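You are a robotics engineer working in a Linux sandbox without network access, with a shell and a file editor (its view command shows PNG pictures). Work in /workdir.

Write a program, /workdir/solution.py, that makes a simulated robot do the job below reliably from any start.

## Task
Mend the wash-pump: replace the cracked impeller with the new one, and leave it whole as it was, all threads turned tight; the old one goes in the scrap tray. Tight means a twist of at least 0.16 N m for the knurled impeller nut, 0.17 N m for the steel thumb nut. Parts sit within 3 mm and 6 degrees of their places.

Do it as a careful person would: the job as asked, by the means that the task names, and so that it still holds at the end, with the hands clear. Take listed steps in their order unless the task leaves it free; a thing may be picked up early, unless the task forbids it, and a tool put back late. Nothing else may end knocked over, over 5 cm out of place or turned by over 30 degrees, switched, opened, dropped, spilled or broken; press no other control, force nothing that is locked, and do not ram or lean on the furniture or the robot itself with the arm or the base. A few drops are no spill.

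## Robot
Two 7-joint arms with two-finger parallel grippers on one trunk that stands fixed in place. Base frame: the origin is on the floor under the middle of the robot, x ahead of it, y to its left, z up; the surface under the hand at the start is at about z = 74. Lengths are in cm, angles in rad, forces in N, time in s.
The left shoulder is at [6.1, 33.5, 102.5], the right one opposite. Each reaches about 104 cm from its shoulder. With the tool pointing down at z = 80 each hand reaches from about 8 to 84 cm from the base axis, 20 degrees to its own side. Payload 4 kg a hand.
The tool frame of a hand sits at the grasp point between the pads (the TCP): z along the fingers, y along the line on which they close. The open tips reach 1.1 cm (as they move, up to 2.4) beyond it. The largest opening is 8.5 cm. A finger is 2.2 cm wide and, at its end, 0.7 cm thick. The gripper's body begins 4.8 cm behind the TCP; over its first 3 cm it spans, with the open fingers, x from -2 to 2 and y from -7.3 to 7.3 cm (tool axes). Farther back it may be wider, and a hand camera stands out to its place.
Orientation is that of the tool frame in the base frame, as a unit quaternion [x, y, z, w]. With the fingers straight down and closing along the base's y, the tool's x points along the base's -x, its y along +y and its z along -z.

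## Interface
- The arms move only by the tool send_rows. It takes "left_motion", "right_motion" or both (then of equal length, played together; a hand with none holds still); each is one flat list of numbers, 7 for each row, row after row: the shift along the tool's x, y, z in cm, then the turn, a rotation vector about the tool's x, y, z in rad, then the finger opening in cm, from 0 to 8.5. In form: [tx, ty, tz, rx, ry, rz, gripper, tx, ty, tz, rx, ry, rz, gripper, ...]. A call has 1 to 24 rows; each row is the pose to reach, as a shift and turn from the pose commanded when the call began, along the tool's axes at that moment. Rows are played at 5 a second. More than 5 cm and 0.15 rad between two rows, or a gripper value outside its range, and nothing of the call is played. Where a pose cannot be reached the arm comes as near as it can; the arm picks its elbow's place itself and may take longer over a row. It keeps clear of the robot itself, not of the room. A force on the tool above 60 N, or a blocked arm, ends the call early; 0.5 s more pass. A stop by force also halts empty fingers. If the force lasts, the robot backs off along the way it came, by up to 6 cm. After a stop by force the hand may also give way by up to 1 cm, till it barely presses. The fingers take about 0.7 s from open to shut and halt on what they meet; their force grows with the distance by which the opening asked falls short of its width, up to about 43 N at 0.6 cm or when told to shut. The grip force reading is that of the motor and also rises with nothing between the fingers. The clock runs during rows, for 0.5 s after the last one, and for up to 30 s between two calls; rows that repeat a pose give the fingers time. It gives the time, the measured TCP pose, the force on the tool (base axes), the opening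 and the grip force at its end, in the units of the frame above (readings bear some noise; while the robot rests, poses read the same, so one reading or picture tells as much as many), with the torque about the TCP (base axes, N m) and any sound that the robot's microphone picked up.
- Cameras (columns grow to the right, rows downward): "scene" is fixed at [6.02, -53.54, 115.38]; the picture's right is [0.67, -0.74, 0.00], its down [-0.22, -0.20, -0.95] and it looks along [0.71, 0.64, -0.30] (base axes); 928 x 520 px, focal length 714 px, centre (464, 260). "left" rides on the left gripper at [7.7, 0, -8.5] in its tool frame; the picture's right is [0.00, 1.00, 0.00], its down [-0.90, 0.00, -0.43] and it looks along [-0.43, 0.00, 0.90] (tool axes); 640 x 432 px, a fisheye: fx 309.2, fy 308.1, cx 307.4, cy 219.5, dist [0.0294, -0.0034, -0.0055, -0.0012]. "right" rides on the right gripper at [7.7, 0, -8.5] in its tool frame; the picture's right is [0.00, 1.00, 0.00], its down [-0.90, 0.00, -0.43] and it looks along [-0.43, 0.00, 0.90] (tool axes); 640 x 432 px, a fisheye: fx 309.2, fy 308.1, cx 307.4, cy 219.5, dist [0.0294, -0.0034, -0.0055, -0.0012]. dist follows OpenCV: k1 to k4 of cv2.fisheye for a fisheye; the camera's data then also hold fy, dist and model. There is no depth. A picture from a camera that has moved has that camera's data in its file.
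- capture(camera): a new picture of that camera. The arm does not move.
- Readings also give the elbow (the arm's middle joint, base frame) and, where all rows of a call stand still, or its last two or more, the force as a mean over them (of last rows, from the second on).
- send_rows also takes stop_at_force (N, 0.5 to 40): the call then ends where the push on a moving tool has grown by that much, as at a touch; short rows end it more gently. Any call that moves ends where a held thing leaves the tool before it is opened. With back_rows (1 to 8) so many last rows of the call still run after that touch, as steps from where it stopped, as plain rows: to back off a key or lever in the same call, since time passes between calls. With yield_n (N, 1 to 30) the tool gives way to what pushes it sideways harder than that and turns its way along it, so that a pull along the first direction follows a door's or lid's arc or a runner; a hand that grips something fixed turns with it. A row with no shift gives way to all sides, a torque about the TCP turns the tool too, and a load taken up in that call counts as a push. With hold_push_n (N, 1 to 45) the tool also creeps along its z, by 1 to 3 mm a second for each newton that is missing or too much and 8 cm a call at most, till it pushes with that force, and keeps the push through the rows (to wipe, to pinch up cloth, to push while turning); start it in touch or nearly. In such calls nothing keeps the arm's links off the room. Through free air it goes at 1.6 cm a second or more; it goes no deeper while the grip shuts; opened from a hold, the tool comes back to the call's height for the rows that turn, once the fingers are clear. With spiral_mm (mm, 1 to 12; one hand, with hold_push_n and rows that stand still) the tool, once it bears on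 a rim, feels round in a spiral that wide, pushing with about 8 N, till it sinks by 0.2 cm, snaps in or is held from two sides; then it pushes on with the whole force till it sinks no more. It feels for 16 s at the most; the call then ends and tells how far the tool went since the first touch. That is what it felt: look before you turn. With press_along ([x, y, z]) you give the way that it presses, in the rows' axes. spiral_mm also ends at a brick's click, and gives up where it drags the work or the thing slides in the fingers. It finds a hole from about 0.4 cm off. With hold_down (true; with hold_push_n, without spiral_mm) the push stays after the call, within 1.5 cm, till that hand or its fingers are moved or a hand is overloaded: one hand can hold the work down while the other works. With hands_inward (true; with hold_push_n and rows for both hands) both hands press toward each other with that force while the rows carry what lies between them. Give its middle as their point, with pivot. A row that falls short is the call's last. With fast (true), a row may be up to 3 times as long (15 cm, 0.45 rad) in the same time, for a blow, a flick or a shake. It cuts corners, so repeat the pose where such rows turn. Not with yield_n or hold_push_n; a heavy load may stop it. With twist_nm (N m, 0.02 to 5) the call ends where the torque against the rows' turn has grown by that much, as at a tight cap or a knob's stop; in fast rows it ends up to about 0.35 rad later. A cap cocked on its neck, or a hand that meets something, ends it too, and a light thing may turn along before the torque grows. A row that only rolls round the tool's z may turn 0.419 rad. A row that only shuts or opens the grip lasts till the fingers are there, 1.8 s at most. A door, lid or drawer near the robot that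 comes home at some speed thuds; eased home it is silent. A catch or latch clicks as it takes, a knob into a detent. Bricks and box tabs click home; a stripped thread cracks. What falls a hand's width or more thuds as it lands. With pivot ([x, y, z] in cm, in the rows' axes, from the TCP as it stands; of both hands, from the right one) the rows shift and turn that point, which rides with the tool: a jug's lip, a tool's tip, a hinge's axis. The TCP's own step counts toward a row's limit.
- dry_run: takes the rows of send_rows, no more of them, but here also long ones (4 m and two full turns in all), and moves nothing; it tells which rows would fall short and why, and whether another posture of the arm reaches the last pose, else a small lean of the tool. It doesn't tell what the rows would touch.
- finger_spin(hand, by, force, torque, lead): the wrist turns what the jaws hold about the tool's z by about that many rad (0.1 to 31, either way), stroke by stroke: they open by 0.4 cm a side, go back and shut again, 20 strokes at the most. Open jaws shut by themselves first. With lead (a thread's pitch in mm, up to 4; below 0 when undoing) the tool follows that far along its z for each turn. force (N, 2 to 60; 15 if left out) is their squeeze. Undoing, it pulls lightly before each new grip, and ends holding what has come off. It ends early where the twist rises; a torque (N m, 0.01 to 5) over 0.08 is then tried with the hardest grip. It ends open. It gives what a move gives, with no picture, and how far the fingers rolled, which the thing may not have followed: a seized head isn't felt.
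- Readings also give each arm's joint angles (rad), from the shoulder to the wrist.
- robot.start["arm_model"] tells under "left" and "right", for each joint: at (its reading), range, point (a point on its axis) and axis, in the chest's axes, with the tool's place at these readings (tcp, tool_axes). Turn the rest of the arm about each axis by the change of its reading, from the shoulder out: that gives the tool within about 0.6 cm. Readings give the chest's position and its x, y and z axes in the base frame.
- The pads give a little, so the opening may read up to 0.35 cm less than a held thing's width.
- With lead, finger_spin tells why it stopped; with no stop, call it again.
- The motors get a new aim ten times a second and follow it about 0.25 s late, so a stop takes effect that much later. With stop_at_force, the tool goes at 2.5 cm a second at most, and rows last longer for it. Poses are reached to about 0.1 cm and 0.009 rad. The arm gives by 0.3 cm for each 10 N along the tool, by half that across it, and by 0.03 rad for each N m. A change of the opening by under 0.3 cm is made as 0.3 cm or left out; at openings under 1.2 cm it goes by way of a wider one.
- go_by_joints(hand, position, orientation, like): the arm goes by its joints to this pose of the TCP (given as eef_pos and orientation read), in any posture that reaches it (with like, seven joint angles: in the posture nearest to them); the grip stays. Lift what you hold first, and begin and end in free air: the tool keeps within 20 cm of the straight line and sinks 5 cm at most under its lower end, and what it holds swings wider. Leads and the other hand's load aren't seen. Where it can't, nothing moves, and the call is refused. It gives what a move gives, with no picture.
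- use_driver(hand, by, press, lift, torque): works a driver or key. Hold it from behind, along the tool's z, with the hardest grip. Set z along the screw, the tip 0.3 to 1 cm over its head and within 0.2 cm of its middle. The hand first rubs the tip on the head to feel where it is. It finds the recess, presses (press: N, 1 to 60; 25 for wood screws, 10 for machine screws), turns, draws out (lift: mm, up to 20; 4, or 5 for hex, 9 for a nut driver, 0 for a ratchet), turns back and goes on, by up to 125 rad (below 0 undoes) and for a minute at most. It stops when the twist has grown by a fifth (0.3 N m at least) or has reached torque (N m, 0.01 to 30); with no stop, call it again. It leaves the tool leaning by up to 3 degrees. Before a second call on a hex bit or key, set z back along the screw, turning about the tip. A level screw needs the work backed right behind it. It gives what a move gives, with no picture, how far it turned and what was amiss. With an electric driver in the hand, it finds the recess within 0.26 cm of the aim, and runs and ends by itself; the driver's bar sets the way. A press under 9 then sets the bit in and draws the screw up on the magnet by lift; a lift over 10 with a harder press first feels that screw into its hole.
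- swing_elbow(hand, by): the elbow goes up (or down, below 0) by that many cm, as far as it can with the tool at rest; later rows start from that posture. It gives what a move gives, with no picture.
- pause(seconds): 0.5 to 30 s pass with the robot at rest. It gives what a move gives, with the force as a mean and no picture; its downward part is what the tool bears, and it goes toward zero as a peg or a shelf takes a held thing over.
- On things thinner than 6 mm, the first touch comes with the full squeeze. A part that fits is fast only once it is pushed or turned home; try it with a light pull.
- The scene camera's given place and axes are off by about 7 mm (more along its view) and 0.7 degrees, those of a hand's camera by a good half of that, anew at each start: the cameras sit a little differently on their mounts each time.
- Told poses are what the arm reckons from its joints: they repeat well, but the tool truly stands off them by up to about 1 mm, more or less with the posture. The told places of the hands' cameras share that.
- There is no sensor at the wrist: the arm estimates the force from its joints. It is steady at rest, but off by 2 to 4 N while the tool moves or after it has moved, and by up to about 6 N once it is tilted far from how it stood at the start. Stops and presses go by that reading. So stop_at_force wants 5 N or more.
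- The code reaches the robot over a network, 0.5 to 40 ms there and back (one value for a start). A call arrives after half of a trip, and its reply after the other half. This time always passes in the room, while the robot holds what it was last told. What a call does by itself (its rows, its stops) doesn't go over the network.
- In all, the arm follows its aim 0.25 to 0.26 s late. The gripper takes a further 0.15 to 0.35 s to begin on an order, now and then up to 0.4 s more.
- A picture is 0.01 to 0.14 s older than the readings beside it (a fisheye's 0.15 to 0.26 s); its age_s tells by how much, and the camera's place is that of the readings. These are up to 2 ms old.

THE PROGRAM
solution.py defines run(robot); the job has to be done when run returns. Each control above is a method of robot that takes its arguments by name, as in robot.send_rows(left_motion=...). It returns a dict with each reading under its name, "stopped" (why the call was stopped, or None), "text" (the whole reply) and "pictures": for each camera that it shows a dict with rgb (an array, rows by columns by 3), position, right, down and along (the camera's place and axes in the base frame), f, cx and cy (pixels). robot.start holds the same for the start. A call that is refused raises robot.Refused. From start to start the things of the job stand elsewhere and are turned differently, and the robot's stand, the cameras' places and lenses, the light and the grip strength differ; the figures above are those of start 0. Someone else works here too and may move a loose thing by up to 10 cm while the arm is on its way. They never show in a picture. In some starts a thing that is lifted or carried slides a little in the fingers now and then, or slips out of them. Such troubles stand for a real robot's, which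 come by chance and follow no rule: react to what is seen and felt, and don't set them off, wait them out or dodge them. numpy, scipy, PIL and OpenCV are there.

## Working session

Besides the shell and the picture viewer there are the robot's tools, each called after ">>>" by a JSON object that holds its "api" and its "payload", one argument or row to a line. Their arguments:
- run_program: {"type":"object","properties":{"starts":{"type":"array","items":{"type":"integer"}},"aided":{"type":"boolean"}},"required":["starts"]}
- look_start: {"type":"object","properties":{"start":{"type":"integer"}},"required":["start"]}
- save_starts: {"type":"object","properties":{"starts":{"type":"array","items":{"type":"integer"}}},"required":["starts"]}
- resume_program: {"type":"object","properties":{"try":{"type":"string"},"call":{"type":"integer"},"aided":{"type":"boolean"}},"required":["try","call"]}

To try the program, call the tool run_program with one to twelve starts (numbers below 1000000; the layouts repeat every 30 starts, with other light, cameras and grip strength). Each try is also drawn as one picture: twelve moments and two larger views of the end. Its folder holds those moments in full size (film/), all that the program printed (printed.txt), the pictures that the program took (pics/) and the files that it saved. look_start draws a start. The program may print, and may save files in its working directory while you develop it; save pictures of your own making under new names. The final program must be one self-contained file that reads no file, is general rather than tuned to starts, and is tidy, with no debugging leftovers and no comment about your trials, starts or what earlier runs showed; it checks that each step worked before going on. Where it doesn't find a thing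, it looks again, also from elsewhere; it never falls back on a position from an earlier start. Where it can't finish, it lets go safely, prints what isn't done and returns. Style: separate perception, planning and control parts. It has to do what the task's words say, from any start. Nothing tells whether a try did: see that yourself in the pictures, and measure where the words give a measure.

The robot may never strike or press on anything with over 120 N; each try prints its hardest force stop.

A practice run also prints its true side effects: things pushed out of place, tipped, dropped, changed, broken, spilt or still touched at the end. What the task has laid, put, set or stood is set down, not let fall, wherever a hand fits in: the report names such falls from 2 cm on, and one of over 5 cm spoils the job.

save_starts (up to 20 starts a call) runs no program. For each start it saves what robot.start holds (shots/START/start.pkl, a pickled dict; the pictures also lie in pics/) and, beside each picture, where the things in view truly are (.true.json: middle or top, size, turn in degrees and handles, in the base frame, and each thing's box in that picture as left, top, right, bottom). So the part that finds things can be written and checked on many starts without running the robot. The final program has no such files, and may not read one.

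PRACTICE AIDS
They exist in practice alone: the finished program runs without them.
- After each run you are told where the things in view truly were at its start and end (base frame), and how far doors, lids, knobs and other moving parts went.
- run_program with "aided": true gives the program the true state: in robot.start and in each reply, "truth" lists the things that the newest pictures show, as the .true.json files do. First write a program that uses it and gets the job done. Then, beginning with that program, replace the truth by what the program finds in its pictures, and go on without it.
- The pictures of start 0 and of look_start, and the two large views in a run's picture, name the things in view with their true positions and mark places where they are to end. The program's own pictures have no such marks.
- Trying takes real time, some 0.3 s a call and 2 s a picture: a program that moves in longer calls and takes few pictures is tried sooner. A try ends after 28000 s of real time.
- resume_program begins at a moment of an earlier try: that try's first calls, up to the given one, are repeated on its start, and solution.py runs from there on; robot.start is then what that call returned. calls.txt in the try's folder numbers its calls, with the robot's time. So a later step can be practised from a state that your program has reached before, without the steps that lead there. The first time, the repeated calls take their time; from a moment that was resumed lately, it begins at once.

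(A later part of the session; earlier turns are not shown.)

>>> {"api": "run_program", "payload": {
  "starts": [178,179,180,181,182,183,184,185,186,187]
}}

```text
start 178: the program ran to its end; ended at 2023 s after 1213 calls; force stops 0; side effects: none; picture: runs/055_start178/film.png
truly, at the start (base frame, cm): wash pump motor middle [66.6, -5.2, 80.0], turned -75.0 degrees; new impeller middle [65.3, -28.8, 74.9], turned -81.0 degrees; diffuser ring middle [66.6, -5.2, 82.6], turned -75.0 degrees; pump cover middle [66.8, -5.1, 86.2], turned -75.0 degrees; steel thumb nut middle [72.2, -3.7, 84.9], turned -75.0 degrees; steel thumb nut middle [62.4, -1.1, 84.9], turned -75.0 degrees; steel thumb nut middle [65.1, -10.8, 84.9], turned -75.0 degrees; scrap top [85.6, 13.8, 74.4], turned -83.0 degrees
truly, at the end (base frame, cm): wash pump motor middle [67.0, -5.1, 80.0], turned -74.0 degrees; new impeller middle [67.0, -5.1, 82.8], turned -81.0 degrees; diffuser ring middle [67.0, -5.0, 82.6], turned -75.0 degrees; pump cover middle [67.3, -5.1, 86.2], turned -75.0 degrees; steel thumb nut middle [72.6, -3.5, 84.9], turned -70.0 degrees; steel thumb nut middle [62.8, -1.1, 84.9], turned 47.0 degrees; steel thumb nut middle [65.6, -10.8, 84.8], turned 144.0 degrees; cracked impeller middle [83.8, 13.3, 75.3], turned -150.0 degrees; scrap top [85.5, 13.8, 74.4], turned -83.0 degrees
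truly, parts that move: white mailer tuck flap turns from 90 (shut) to 0 (open) degrees: -0 at the start, -0 to -0 on the way, -0 at the end; white mailer left lid wing turns from 90 (shut) to 0 (open) degrees: 0 at the start, 0 to 0 on the way, 0 at the end; white mailer lid turns from 90 (shut) to 0 (open) degrees: -0 at the start, -0 to -0 on the way, -0 at the end; white mailer left back ear turns from 90 (shut) to 0 (open) degrees: 0 at the start, 0 to 0 on the way, 0 at the end; white mailer right lid wing turns from 90 (shut) to 0 (open) degrees: 0 at the start, 0 to 0 on the way, 0 at the end
Trying again (diffuser ring: it is not in the fingers).
Trying again (diffuser ring: something lies on its berth).
The knurled impeller nut takes a twist of 0.34 N m.
The thumb nut 1 takes a twist of 0.34 N m.
Trying again (thumb nut 2: stopped in row 15 (right hand): the held thing left the tool; the commanded pose is now the measured one).
The thumb nut 2 takes a twist of 0.32 N m.
The thumb nut 3 takes a twist of 0.18 N m.
The thumb nut 3 takes a twist of 0.26 N m.
The pump is mended.

start 179: the program ran to its end; ended at 1805 s after 1063 calls; force stops 0; side effects: none; picture: runs/055_start179/film.png
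truly, at the start (base frame, cm): wash pump motor middle [67.5, -10.8, 80.9], turned -104.0 degrees; diffuser ring middle [67.1, -10.7, 83.5], turned -104.0 degrees; pump cover middle [66.8, -10.6, 87.1], turned -104.0 degrees; knurled impeller nut middle [66.7, -10.6, 86.0], turned -104.0 degrees; steel thumb nut middle [72.3, -12.0, 86.7], turned -104.0 degrees; steel thumb nut middle [65.2, -5.0, 85.3], turned -104.0 degrees; steel thumb nut middle [62.8, -14.8, 85.3], turned -104.0 degrees; scrap top [71.3, 16.5, 74.4], turned 106.0 degrees; scrap tray middle [71.3, 16.5, 75.4], turned 106.0 degrees
truly, at the end (base frame, cm): wash pump motor middle [67.8, -10.6, 80.0], turned -104.0 degrees; diffuser ring middle [67.9, -10.5, 82.6], turned -103.0 degrees; pump cover middle [68.1, -10.8, 86.2], turned -104.0 degrees; knurled impeller nut middle [67.8, -10.6, 85.1], turned 129.0 degrees; steel thumb nut middle [73.4, -12.0, 84.9], turned -177.0 degrees; steel thumb nut middle [66.2, -5.0, 84.9], turned 106.0 degrees; steel thumb nut middle [63.8, -14.8, 84.8], turned -55.0 degrees; cracked impeller middle [70.2, 15.7, 75.3], turned 151.0 degrees; scrap top [71.3, 16.5, 74.4], turned 106.0 degrees
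truly, parts that move: white mailer left lid wing turns from 90 (shut) to 0 (open) degrees: 0 at the start, 0 to 0 on the way, 0 at the end; white mailer tuck flap turns from 90 (shut) to 0 (open) degrees: -0 at the start, -0 to -0 on the way, -0 at the end; white mailer lid turns from 90 (shut) to 0 (open) degrees: -0 at the start, -0 to -0 on the way, -0 at the end; white mailer left back ear turns from 90 (shut) to 0 (open) degrees: 0 at the start, 0 to 0 on the way, 0 at the end
The knurled impeller nut takes a twist of 0.36 N m.
Trying again (diffuser ring: it does not go on).
The thumb nut 1 takes a twist of 0.25 N m.
The thumb nut 2 takes a twist of 0.29 N m.
The thumb nut 3 takes a twist of 0.33 N m.
The pump is mended.

start 180: the program ran to its end; ended at 1141 s after 615 calls; force stops 0; side effects: none; picture: runs/055_start180/film.png
truly, at the start (base frame, cm): wash pump motor middle [69.9, -7.0, 80.8], turned -147.0 degrees; new impeller middle [64.1, -7.9, 74.9], turned -107.0 degrees; diffuser ring middle [70.1, -6.8, 83.4], turned -147.0 degrees; pump cover middle [70.6, -6.7, 87.0], turned -147.0 degrees; knurled impeller nut middle [70.4, -6.6, 86.0], turned -147.0 degrees; steel thumb nut middle [73.5, -11.5, 85.7], turned -147.0 degrees; steel thumb nut middle [73.0, -1.5, 85.1], turned -147.0 degrees; steel thumb nut middle [64.6, -6.9, 86.3], turned -147.0 degrees; scrap top [65.7, 14.5, 74.4], turned -57.0 degrees; scrap tray middle [65.7, 14.5, 75.4], turned -57.0 degrees
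truly, at the end (base frame, cm): wash pump motor middle [67.5, -24.4, 80.0], turned -147.0 degrees; new impeller middle [67.5, -24.3, 82.8], turned -107.0 degrees; thrust collar middle [67.4, -24.4, 84.1], turned -147.0 degrees; diffuser ring middle [59.6, -14.4, 75.0], turned -147.0 degrees; pump cover middle [57.8, 2.2, 76.6], turned -141.0 degrees; knurled impeller nut middle [55.1, -19.9, 74.6], turned 153.0 degrees; steel thumb nut middle [73.2, -12.4, 74.7], turned -91.0 degrees; steel thumb nut middle [69.9, -8.3, 74.7], turned 149.0 degrees; steel thumb nut middle [55.2, -27.2, 74.7], turned 153.0 degrees; cracked impeller middle [64.3, 13.9, 75.3], turned 129.0 degrees; scrap top [65.7, 14.5, 74.4], turned -57.0 degrees
truly, parts that move: white mailer tuck flap turns from 90 (shut) to 0 (open) degrees: -0 at the start, -0 to -0 on the way, -0 at the end; white mailer left lid wing turns from 90 (shut) to 0 (open) degrees: 0 at the start, 0 to 0 on the way, 0 at the end
Trying again (thumb nut 2: it is not in the fingers).
Trying again (thumb nut 2: it is not in the fingers).
Stopped: the thrust collar is not to be found.
Not done: fit the thrust collar; fit the knurled impeller nut; fit the diffuser ring; fit the cover; fit the thumb nut 1; fit the thumb nut 2; fit the thumb nut 3; put the pump back in its place; look over the finished pump.

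start 181: the program ran to its end; ended at 1610 s after 938 calls; force stops 0; side effects: none; picture: runs/055_start181/film.png
truly, at the start (base frame, cm): wash pump motor middle [60.1, -15.5, 80.0], turned -83.0 degrees; new impeller middle [60.4, -30.4, 74.9], turned -86.0 degrees; diffuser ring middle [60.1, -15.5, 82.6], turned -83.0 degrees; pump cover middle [60.4, -15.5, 86.2], turned -83.0 degrees; knurled impeller nut middle [60.1, -15.5, 85.1], turned -83.0 degrees; steel thumb nut middle [65.9, -14.8, 84.9], turned -83.0 degrees; steel thumb nut middle [56.7, -10.8, 84.9], turned -83.0 degrees; steel thumb nut middle [57.8, -20.8, 84.9], turned -83.0 degrees; scrap top [80.1, 12.3, 74.4], turned -73.0 degrees
truly, at the end (base frame, cm): wash pump motor middle [60.1, -15.5, 80.0], turned -83.0 degrees; new impeller middle [60.2, -15.5, 82.8], turned -87.0 degrees; diffuser ring middle [60.2, -15.5, 82.6], turned -84.0 degrees; pump cover middle [60.4, -15.6, 86.2], turned -84.0 degrees; knurled impeller nut middle [60.1, -15.5, 85.1], turned 51.0 degrees; steel thumb nut middle [65.9, -14.9, 84.9], turned 97.0 degrees; steel thumb nut middle [56.7, -10.9, 84.9], turned 96.0 degrees; steel thumb nut middle [57.8, -20.9, 84.8], turned 92.0 degrees; cracked impeller middle [78.4, 11.0, 75.3], turned 11.0 degrees; scrap top [80.1, 12.4, 74.4], turned -73.0 degrees
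truly, parts that move: white mailer left lid wing turns from 90 (shut) to 0 (open) degrees: 0 at the start, 0 to 0 on the way, 0 at the end; white mailer tuck flap turns from 90 (shut) to 0 (open) degrees: -0 at the start, -0 to -0 on the way, -0 at the end; white mailer left back ear turns from 90 (shut) to 0 (open) degrees: 0 at the start, 0 to 0 on the way, 0 at the end; white mailer lid turns from 90 (shut) to 0 (open) degrees: -0 at the start, -0 to -0 on the way, -0 at the end; white mailer right lid wing turns from 90 (shut) to 0 (open) degrees: 0 at the start, 0 to 0 on the way, 0 at the end
The knurled impeller nut takes a twist of 0.43 N m.
The thumb nut 1 takes a twist of 0.35 N m.
The thumb nut 2 takes a twist of 0.32 N m.
The thumb nut 3 takes a twist of 0.36 N m.
The pump is mended.

start 182: the program ran to its end; ended at 1695 s after 925 calls; force stops 0; side effects: none; picture: runs/055_start182/film.png
truly, at the start (base frame, cm): wash pump motor middle [69.0, -22.0, 80.0], turned -96.0 degrees; new impeller middle [71.1, -39.2, 74.9], turned -81.0 degrees; diffuser ring middle [69.0, -22.0, 82.6], turned -96.0 degrees; pump cover middle [69.3, -22.0, 86.2], turned -96.0 degrees; steel thumb nut middle [74.8, -22.6, 84.9], turned -96.0 degrees; steel thumb nut middle [66.7, -16.7, 84.9], turned -96.0 degrees; steel thumb nut middle [65.6, -26.7, 84.9], turned -96.0 degrees; scrap top [74.3, 5.1, 74.4], turned -79.0 degrees
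truly, at the end (base frame, cm): wash pump motor middle [68.1, -22.8, 80.0], turned -98.0 degrees; new impeller middle [68.1, -22.9, 82.8], turned -78.0 degrees; diffuser ring middle [68.2, -22.8, 82.6], turned -98.0 degrees; pump cover middle [68.4, -22.9, 86.2], turned -99.0 degrees; steel thumb nut middle [73.8, -23.6, 84.9], turned 0.0 degrees; steel thumb nut middle [65.9, -17.4, 84.9], turned -165.0 degrees; steel thumb nut middle [64.5, -27.4, 84.8], turned 94.0 degrees; cracked impeller middle [72.6, 4.4, 75.3], turned 138.0 degrees; scrap top [74.2, 5.1, 74.4], turned -79.0 degrees
truly, parts that move: white mailer left lid wing turns from 90 (shut) to 0 (open) degrees: 0 at the start, 0 to 0 on the way, 0 at the end; white mailer tuck flap turns from 90 (shut) to 0 (open) degrees: -0 at the start, -0 to -0 on the way, -0 at the end; white mailer lid turns from 90 (shut) to 0 (open) degrees: -0 at the start, -0 to -0 on the way, -0 at the end; white mailer right lid wing turns from 90 (shut) to 0 (open) degrees: 0 at the start, 0 to 0 on the way, 0 at the end
The knurled impeller nut takes a twist of 0.38 N m.
The thumb nut 1 takes a twist of 0.33 N m.
The thumb nut 2 takes a twist of 0.28 N m.
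The thumb nut 3 takes a twist of 0.37 N m.
The pump is mended.

start 183: the program ran to its end; ended at 1781 s after 1055 calls; force stops 0; side effects: none; picture: runs/055_start183/film.png
truly, at the start (base frame, cm): wash pump motor middle [65.4, -23.6, 80.8], turned -32.0 degrees; diffuser ring middle [65.1, -23.4, 83.4], turned -32.0 degrees; pump cover middle [64.9, -23.0, 87.0], turned -32.0 degrees; knurled impeller nut middle [64.9, -23.2, 86.0], turned -32.0 degrees; steel thumb nut middle [67.9, -18.3, 85.7], turned -32.0 degrees; steel thumb nut middle [59.1, -23.1, 85.1], turned -32.0 degrees; steel thumb nut middle [67.6, -28.3, 86.3], turned -32.0 degrees; scrap top [70.2, 6.9, 74.4], turned 53.0 degrees; scrap tray middle [70.2, 6.9, 75.4], turned 53.0 degrees
truly, at the end (base frame, cm): wash pump motor middle [65.6, -23.6, 80.0], turned -31.0 degrees; diffuser ring middle [65.5, -23.6, 82.6], turned -32.0 degrees; pump cover middle [65.8, -23.3, 86.2], turned -32.0 degrees; knurled impeller nut middle [65.6, -23.6, 85.1], turned -161.0 degrees; steel thumb nut middle [68.6, -18.6, 84.9], turned -171.0 degrees; steel thumb nut middle [59.8, -23.5, 84.9], turned -131.0 degrees; steel thumb nut middle [68.4, -28.6, 84.8], turned -166.0 degrees; cracked impeller middle [69.4, 6.0, 75.3], turned -79.0 degrees; scrap top [70.1, 6.9, 74.4], turned 53.0 degrees
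truly, parts that move: white mailer left lid wing turns from 90 (shut) to 0 (open) degrees: 0 at the start, 0 to 0 on the way, 0 at the end; white mailer tuck flap turns from 90 (shut) to 0 (open) degrees: -0 at the start, -0 to -0 on the way, -0 at the end; white mailer lid turns from 90 (shut) to 0 (open) degrees: -0 at the start, -0 to -0 on the way, -0 at the end
The knurled impeller nut takes a twist of 0.35 N m.
The thumb nut 1 takes a twist of 0.21 N m.
The thumb nut 2 takes a twist of 0.31 N m.
The thumb nut 3 takes a twist of 0.41 N m.
The pump is mended.

start 184: the program ran to its end; ended at 1971 s after 1205 calls; force stops 0; side effects: none; picture: runs/055_start184/film.png
truly, at the start (base frame, cm): wash pump motor middle [70.2, -17.2, 80.0], turned -123.0 degrees; new impeller middle [62.8, -41.9, 74.9], turned -107.0 degrees; diffuser ring middle [70.2, -17.2, 82.6], turned -123.0 degrees; pump cover middle [70.4, -17.3, 86.2], turned -123.0 degrees; steel thumb nut middle [75.0, -20.3, 84.9], turned -123.0 degrees; steel thumb nut middle [70.5, -11.4, 84.9], turned -123.0 degrees; steel thumb nut middle [65.0, -19.9, 84.9], turned -123.0 degrees; scrap top [74.5, 7.1, 74.4], turned -87.0 degrees; scrap tray middle [74.5, 7.1, 75.4], turned -87.0 degrees
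truly, at the end (base frame, cm): wash pump motor middle [70.3, -17.1, 80.0], turned -123.0 degrees; new impeller middle [70.4, -17.1, 82.8], turned -108.0 degrees; diffuser ring middle [70.5, -17.1, 82.6], turned -123.0 degrees; pump cover middle [70.6, -17.3, 86.2], turned -124.0 degrees; steel thumb nut middle [75.2, -20.3, 84.9], turned 89.0 degrees; steel thumb nut middle [70.6, -11.3, 84.9], turned 103.0 degrees; steel thumb nut middle [65.2, -19.8, 84.8], turned 42.0 degrees; cracked impeller middle [73.2, 6.3, 75.3], turned 143.0 degrees; scrap top [74.5, 7.1, 74.4], turned -87.0 degrees
truly, parts that move: white mailer left lid wing turns from 90 (shut) to 0 (open) degrees: 0 at the start, 0 to 0 on the way, 0 at the end; white mailer tuck flap turns from 90 (shut) to 0 (open) degrees: -0 at the start, -0 to -0 on the way, -0 at the end; white mailer lid turns from 90 (shut) to 0 (open) degrees: -0 at the start, -0 to -0 on the way, -0 at the end; white mailer left back ear turns from 90 (shut) to 0 (open) degrees: 0 at the start, 0 to 0 on the way, 0 at the end; white mailer right lid wing turns from 90 (shut) to 0 (open) degrees: 0 at the start, 0 to 0 on the way, 0 at the end; white mailer back wall turns from 90 (shut) to 0 (open) degrees: -0 at the start, -0 to -0 on the way, -0 at the end
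Trying again (knurled impeller nut: it does not go on).
The knurled impeller nut takes a twist of 0.28 N m.
Trying again (diffuser ring: it does not go on).
The thumb nut 1 takes a twist of 0.38 N m.
Trying again (thumb nut 2: it is not in the fingers).
The thumb nut 2 takes a twist of 0.28 N m.
The thumb nut 3 takes a twist of 0.32 N m.
The pump is mended.

start 185: the program ran to its end; ended at 1620 s after 922 calls; force stops 0; side effects: none; picture: runs/055_start185/film.png
truly, at the start (base frame, cm): wash pump motor middle [65.7, -28.3, 80.0], turned -109.0 degrees; new impeller middle [68.2, -42.6, 74.9], turned -105.0 degrees; diffuser ring middle [65.7, -28.3, 82.6], turned -109.0 degrees; pump cover middle [65.9, -28.4, 86.2], turned -109.0 degrees; steel thumb nut middle [71.2, -30.2, 84.9], turned -109.0 degrees; steel thumb nut middle [64.6, -22.6, 84.9], turned -109.0 degrees; steel thumb nut middle [61.3, -32.1, 84.9], turned -109.0 degrees; scrap top [66.5, 1.7, 74.4], turned -143.0 degrees; scrap tray middle [66.5, 1.7, 75.4], turned -143.0 degrees
truly, at the end (base frame, cm): wash pump motor middle [65.7, -28.3, 80.0], turned -110.0 degrees; new impeller middle [65.7, -28.2, 82.8], turned -103.0 degrees; diffuser ring middle [65.8, -28.2, 82.6], turned -110.0 degrees; pump cover middle [65.9, -28.4, 86.2], turned -111.0 degrees; steel thumb nut middle [71.1, -30.2, 84.9], turned -171.0 degrees; steel thumb nut middle [64.6, -22.6, 84.9], turned 138.0 degrees; steel thumb nut middle [61.3, -32.0, 84.8], turned 81.0 degrees; cracked impeller middle [65.1, 1.2, 75.3], turned -96.0 degrees; scrap top [66.5, 1.7, 74.4], turned -143.0 degrees
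truly, parts that move: white mailer left lid wing turns from 90 (shut) to 0 (open) degrees: 0 at the start, 0 to 0 on the way, 0 at the end; white mailer tuck flap turns from 90 (shut) to 0 (open) degrees: -0 at the start, -0 to -0 on the way, -0 at the end; white mailer lid turns from 90 (shut) to 0 (open) degrees: -0 at the start, -0 to -0 on the way, -0 at the end; white mailer left back ear turns from 90 (shut) to 0 (open) degrees: 0 at the start, 0 to 0 on the way, 0 at the end
The knurled impeller nut takes a twist of 0.41 N m.
The thumb nut 1 takes a twist of 0.37 N m.
The thumb nut 2 takes a twist of 0.34 N m.
The thumb nut 3 takes a twist of 0.42 N m.
The pump is mended.

start 186: the program ran to its end; ended at 1846 s after 1081 calls; force stops 0; side effects: none; picture: runs/055_start186/film.png
truly, at the start (base frame, cm): wash pump motor middle [73.3, -31.7, 80.3], turned -123.0 degrees; new impeller middle [77.7, -39.6, 74.9], turned -125.0 degrees; diffuser ring middle [73.2, -31.6, 82.9], turned -123.0 degrees; pump cover middle [73.2, -31.6, 86.5], turned -123.0 degrees; knurled impeller nut middle [73.0, -31.5, 85.5], turned -123.0 degrees; steel thumb nut middle [77.9, -34.7, 85.5], turned -123.0 degrees; steel thumb nut middle [73.4, -25.8, 85.0], turned -123.0 degrees; steel thumb nut middle [67.9, -34.1, 85.0], turned -123.0 degrees; scrap top [76.0, -8.3, 74.4], turned 111.0 degrees
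truly, at the end (base frame, cm): wash pump motor middle [73.6, -31.5, 80.0], turned -123.0 degrees; diffuser ring middle [73.7, -31.4, 82.6], turned -122.0 degrees; pump cover middle [73.8, -31.7, 86.2], turned -123.0 degrees; knurled impeller nut middle [73.6, -31.5, 85.1], turned 80.0 degrees; steel thumb nut middle [78.5, -34.6, 84.9], turned -75.0 degrees; steel thumb nut middle [73.9, -25.7, 84.9], turned -173.0 degrees; steel thumb nut middle [68.4, -34.1, 84.8], turned -43.0 degrees; cracked impeller middle [74.6, -8.5, 75.3], turned 156.0 degrees; scrap top [76.0, -8.3, 74.4], turned 111.0 degrees
truly, parts that move: white mailer tuck flap turns from 90 (shut) to 0 (open) degrees: -0 at the start, -0 to -0 on the way, -0 at the end
The knurled impeller nut takes a twist of 0.41 N m.
Trying again (diffuser ring: stopped in row 5 (right hand): the held thing left the tool; the commanded pose is now the measured one).
The thumb nut 1 takes a twist of 0.25 N m.
The thumb nut 2 takes a twist of 0.50 N m.
Trying again (thumb nut 3: it is not in the fingers).
The thumb nut 3 takes a twist of 0.41 N m.
The pump is mended.

start 187: the program ran to its end; ended at 1761 s after 1016 calls; force stops 0; side effects: none; picture: runs/055_start187/film.png
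truly, at the start (base frame, cm): wash pump motor middle [67.9, -11.9, 80.8], turned -50.0 degrees; new impeller middle [62.6, -13.2, 74.9], turned -98.0 degrees; diffuser ring middle [68.2, -11.6, 83.4], turned -50.0 degrees; pump cover middle [68.7, -11.2, 86.9], turned -50.0 degrees; knurled impeller nut middle [68.4, -11.4, 85.9], turned -50.0 degrees; steel thumb nut middle [72.8, -7.8, 84.8], turned -50.0 degrees; steel thumb nut middle [63.0, -9.4, 86.1], turned -50.0 degrees; steel thumb nut middle [69.4, -17.1, 86.1], turned -50.0 degrees; scrap top [62.6, 18.7, 74.4], turned -113.0 degrees; scrap tray middle [62.6, 18.7, 75.4], turned -113.0 degrees
truly, at the end (base frame, cm): wash pump motor middle [68.1, -11.8, 80.0], turned -49.0 degrees; diffuser ring middle [68.1, -11.6, 82.6], turned -49.0 degrees; pump cover middle [68.3, -11.6, 86.2], turned -50.0 degrees; knurled impeller nut middle [68.1, -11.8, 85.1], turned 131.0 degrees; steel thumb nut middle [72.5, -8.0, 84.9], turned -157.0 degrees; steel thumb nut middle [62.6, -9.9, 84.9], turned -174.0 degrees; steel thumb nut middle [69.1, -17.5, 84.8], turned 117.0 degrees; cracked impeller middle [61.1, 17.9, 75.3], turned -29.0 degrees; scrap top [62.6, 18.7, 74.4], turned -113.0 degrees
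truly, parts that move: white mailer tuck flap turns from 90 (shut) to 0 (open) degrees: -0 at the start, -0 to -0 on the way, -0 at the end; white mailer left lid wing turns from 90 (shut) to 0 (open) degrees: 0 at the start, 0 to 0 on the way, 0 at the end; white mailer lid turns from 90 (shut) to 0 (open) degrees: -0 at the start, -0 to -0 on the way, -0 at the end
The knurled impeller nut takes a twist of 0.41 N m.
The thumb nut 1 takes a twist of 0.25 N m.
The thumb nut 2 takes a twist of 0.31 N m.
The thumb nut 3 takes a twist of 0.16 N m.
The thumb nut 3 takes a twist of 0.38 N m.
The pump is mended.
```

```bash
cd /workdir && cmp solution.py runs/055_start187/solution.py && echo "same file as tested"; grep -nE "open\(|pickle|truth|/workdir|_CONF" solution.py | head; awk 'length>120' solution.py | wc -l; grep -ihE "fall|fell|drop|slip|slid|moved|force" runs/055_start*/printed.txt | sort | uniq -c | cut -c1-160
```

```text
same file as tested
0
```

View /workdir/runs/055_start180/film.png

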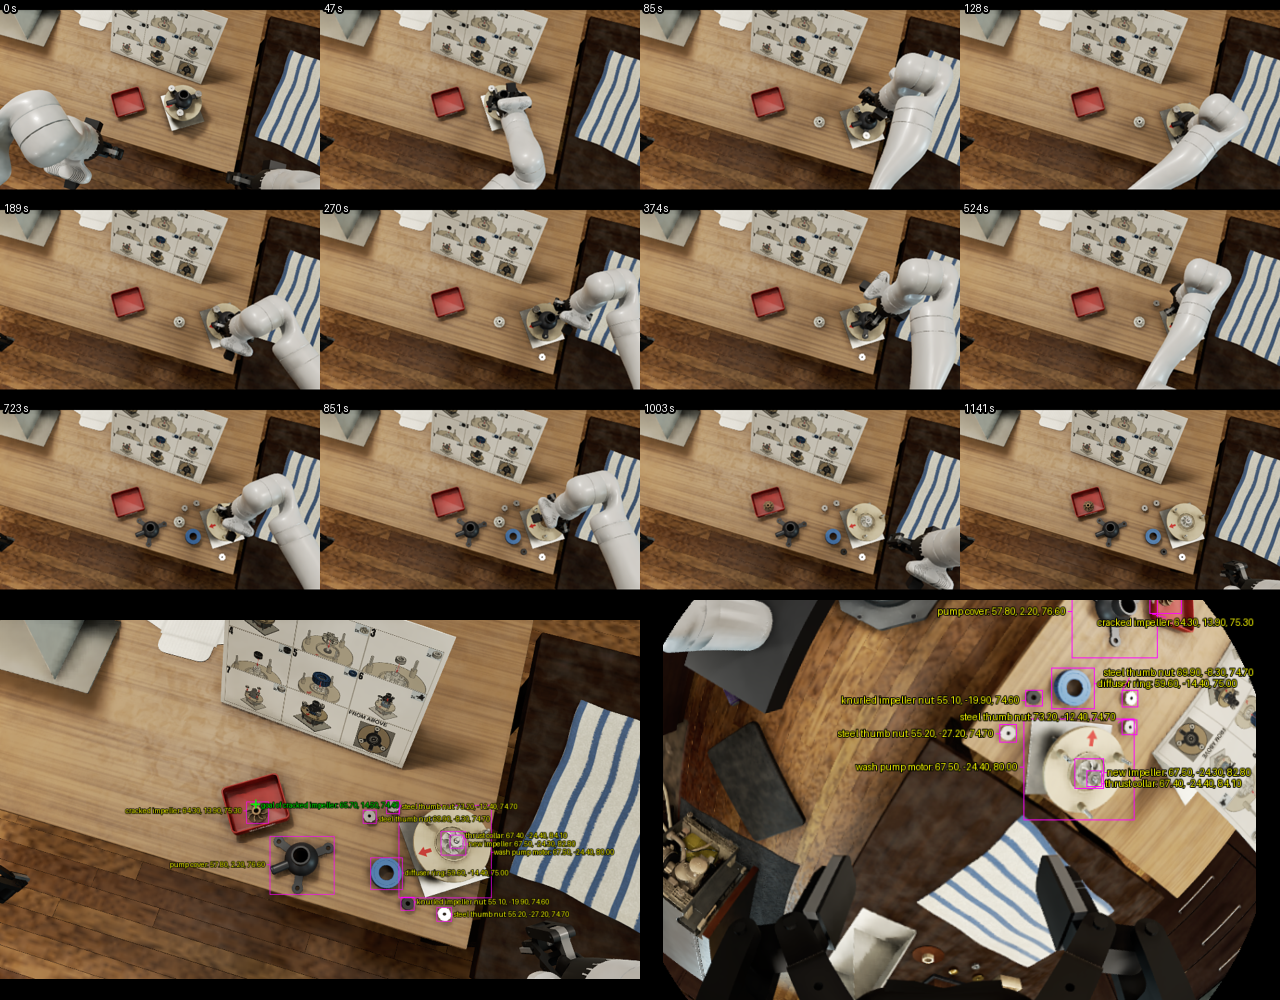

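View /workdir/runs/055_start178/film.png

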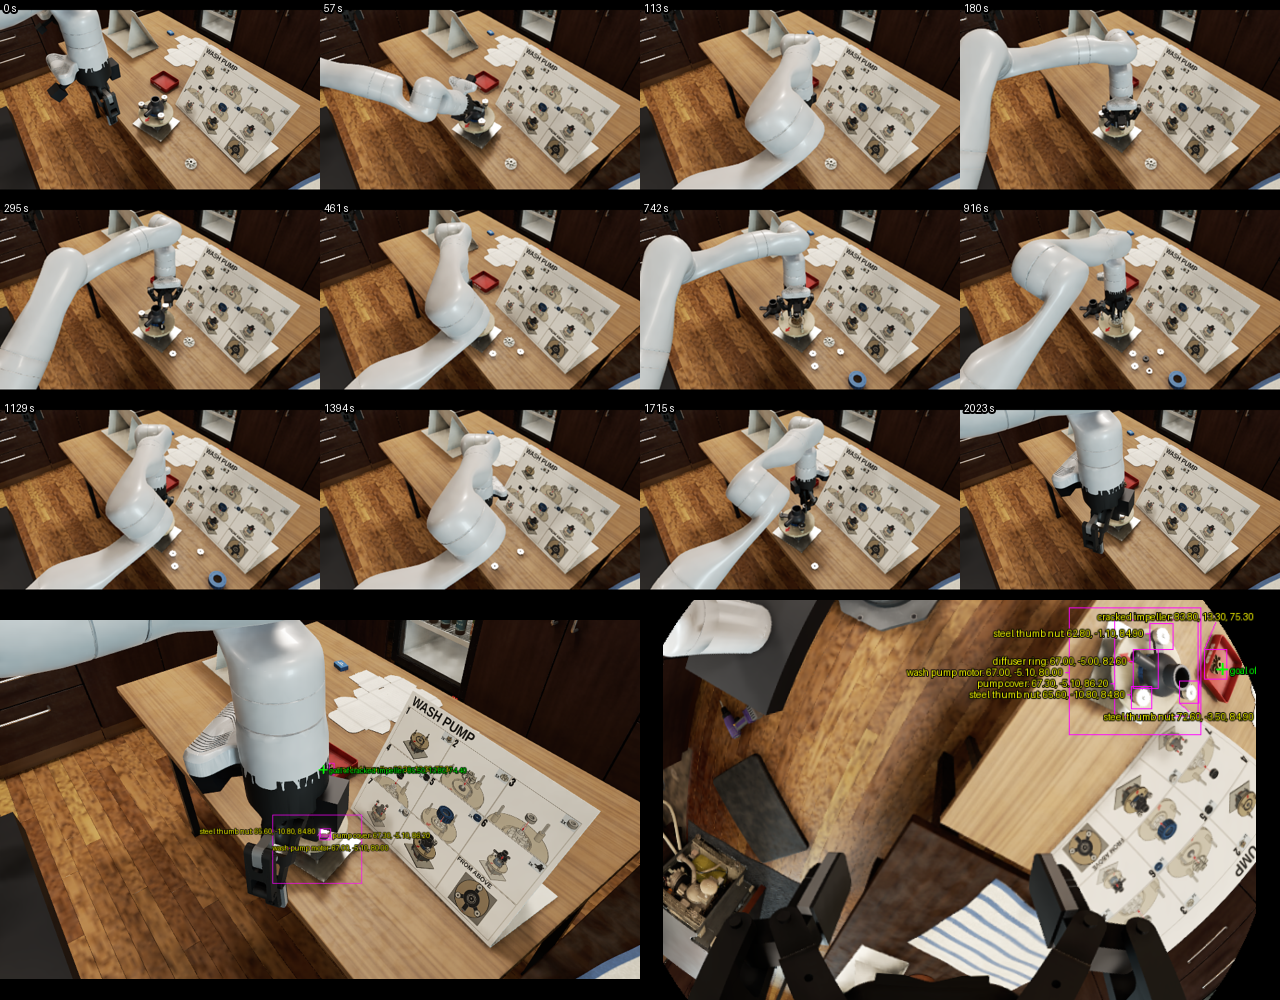

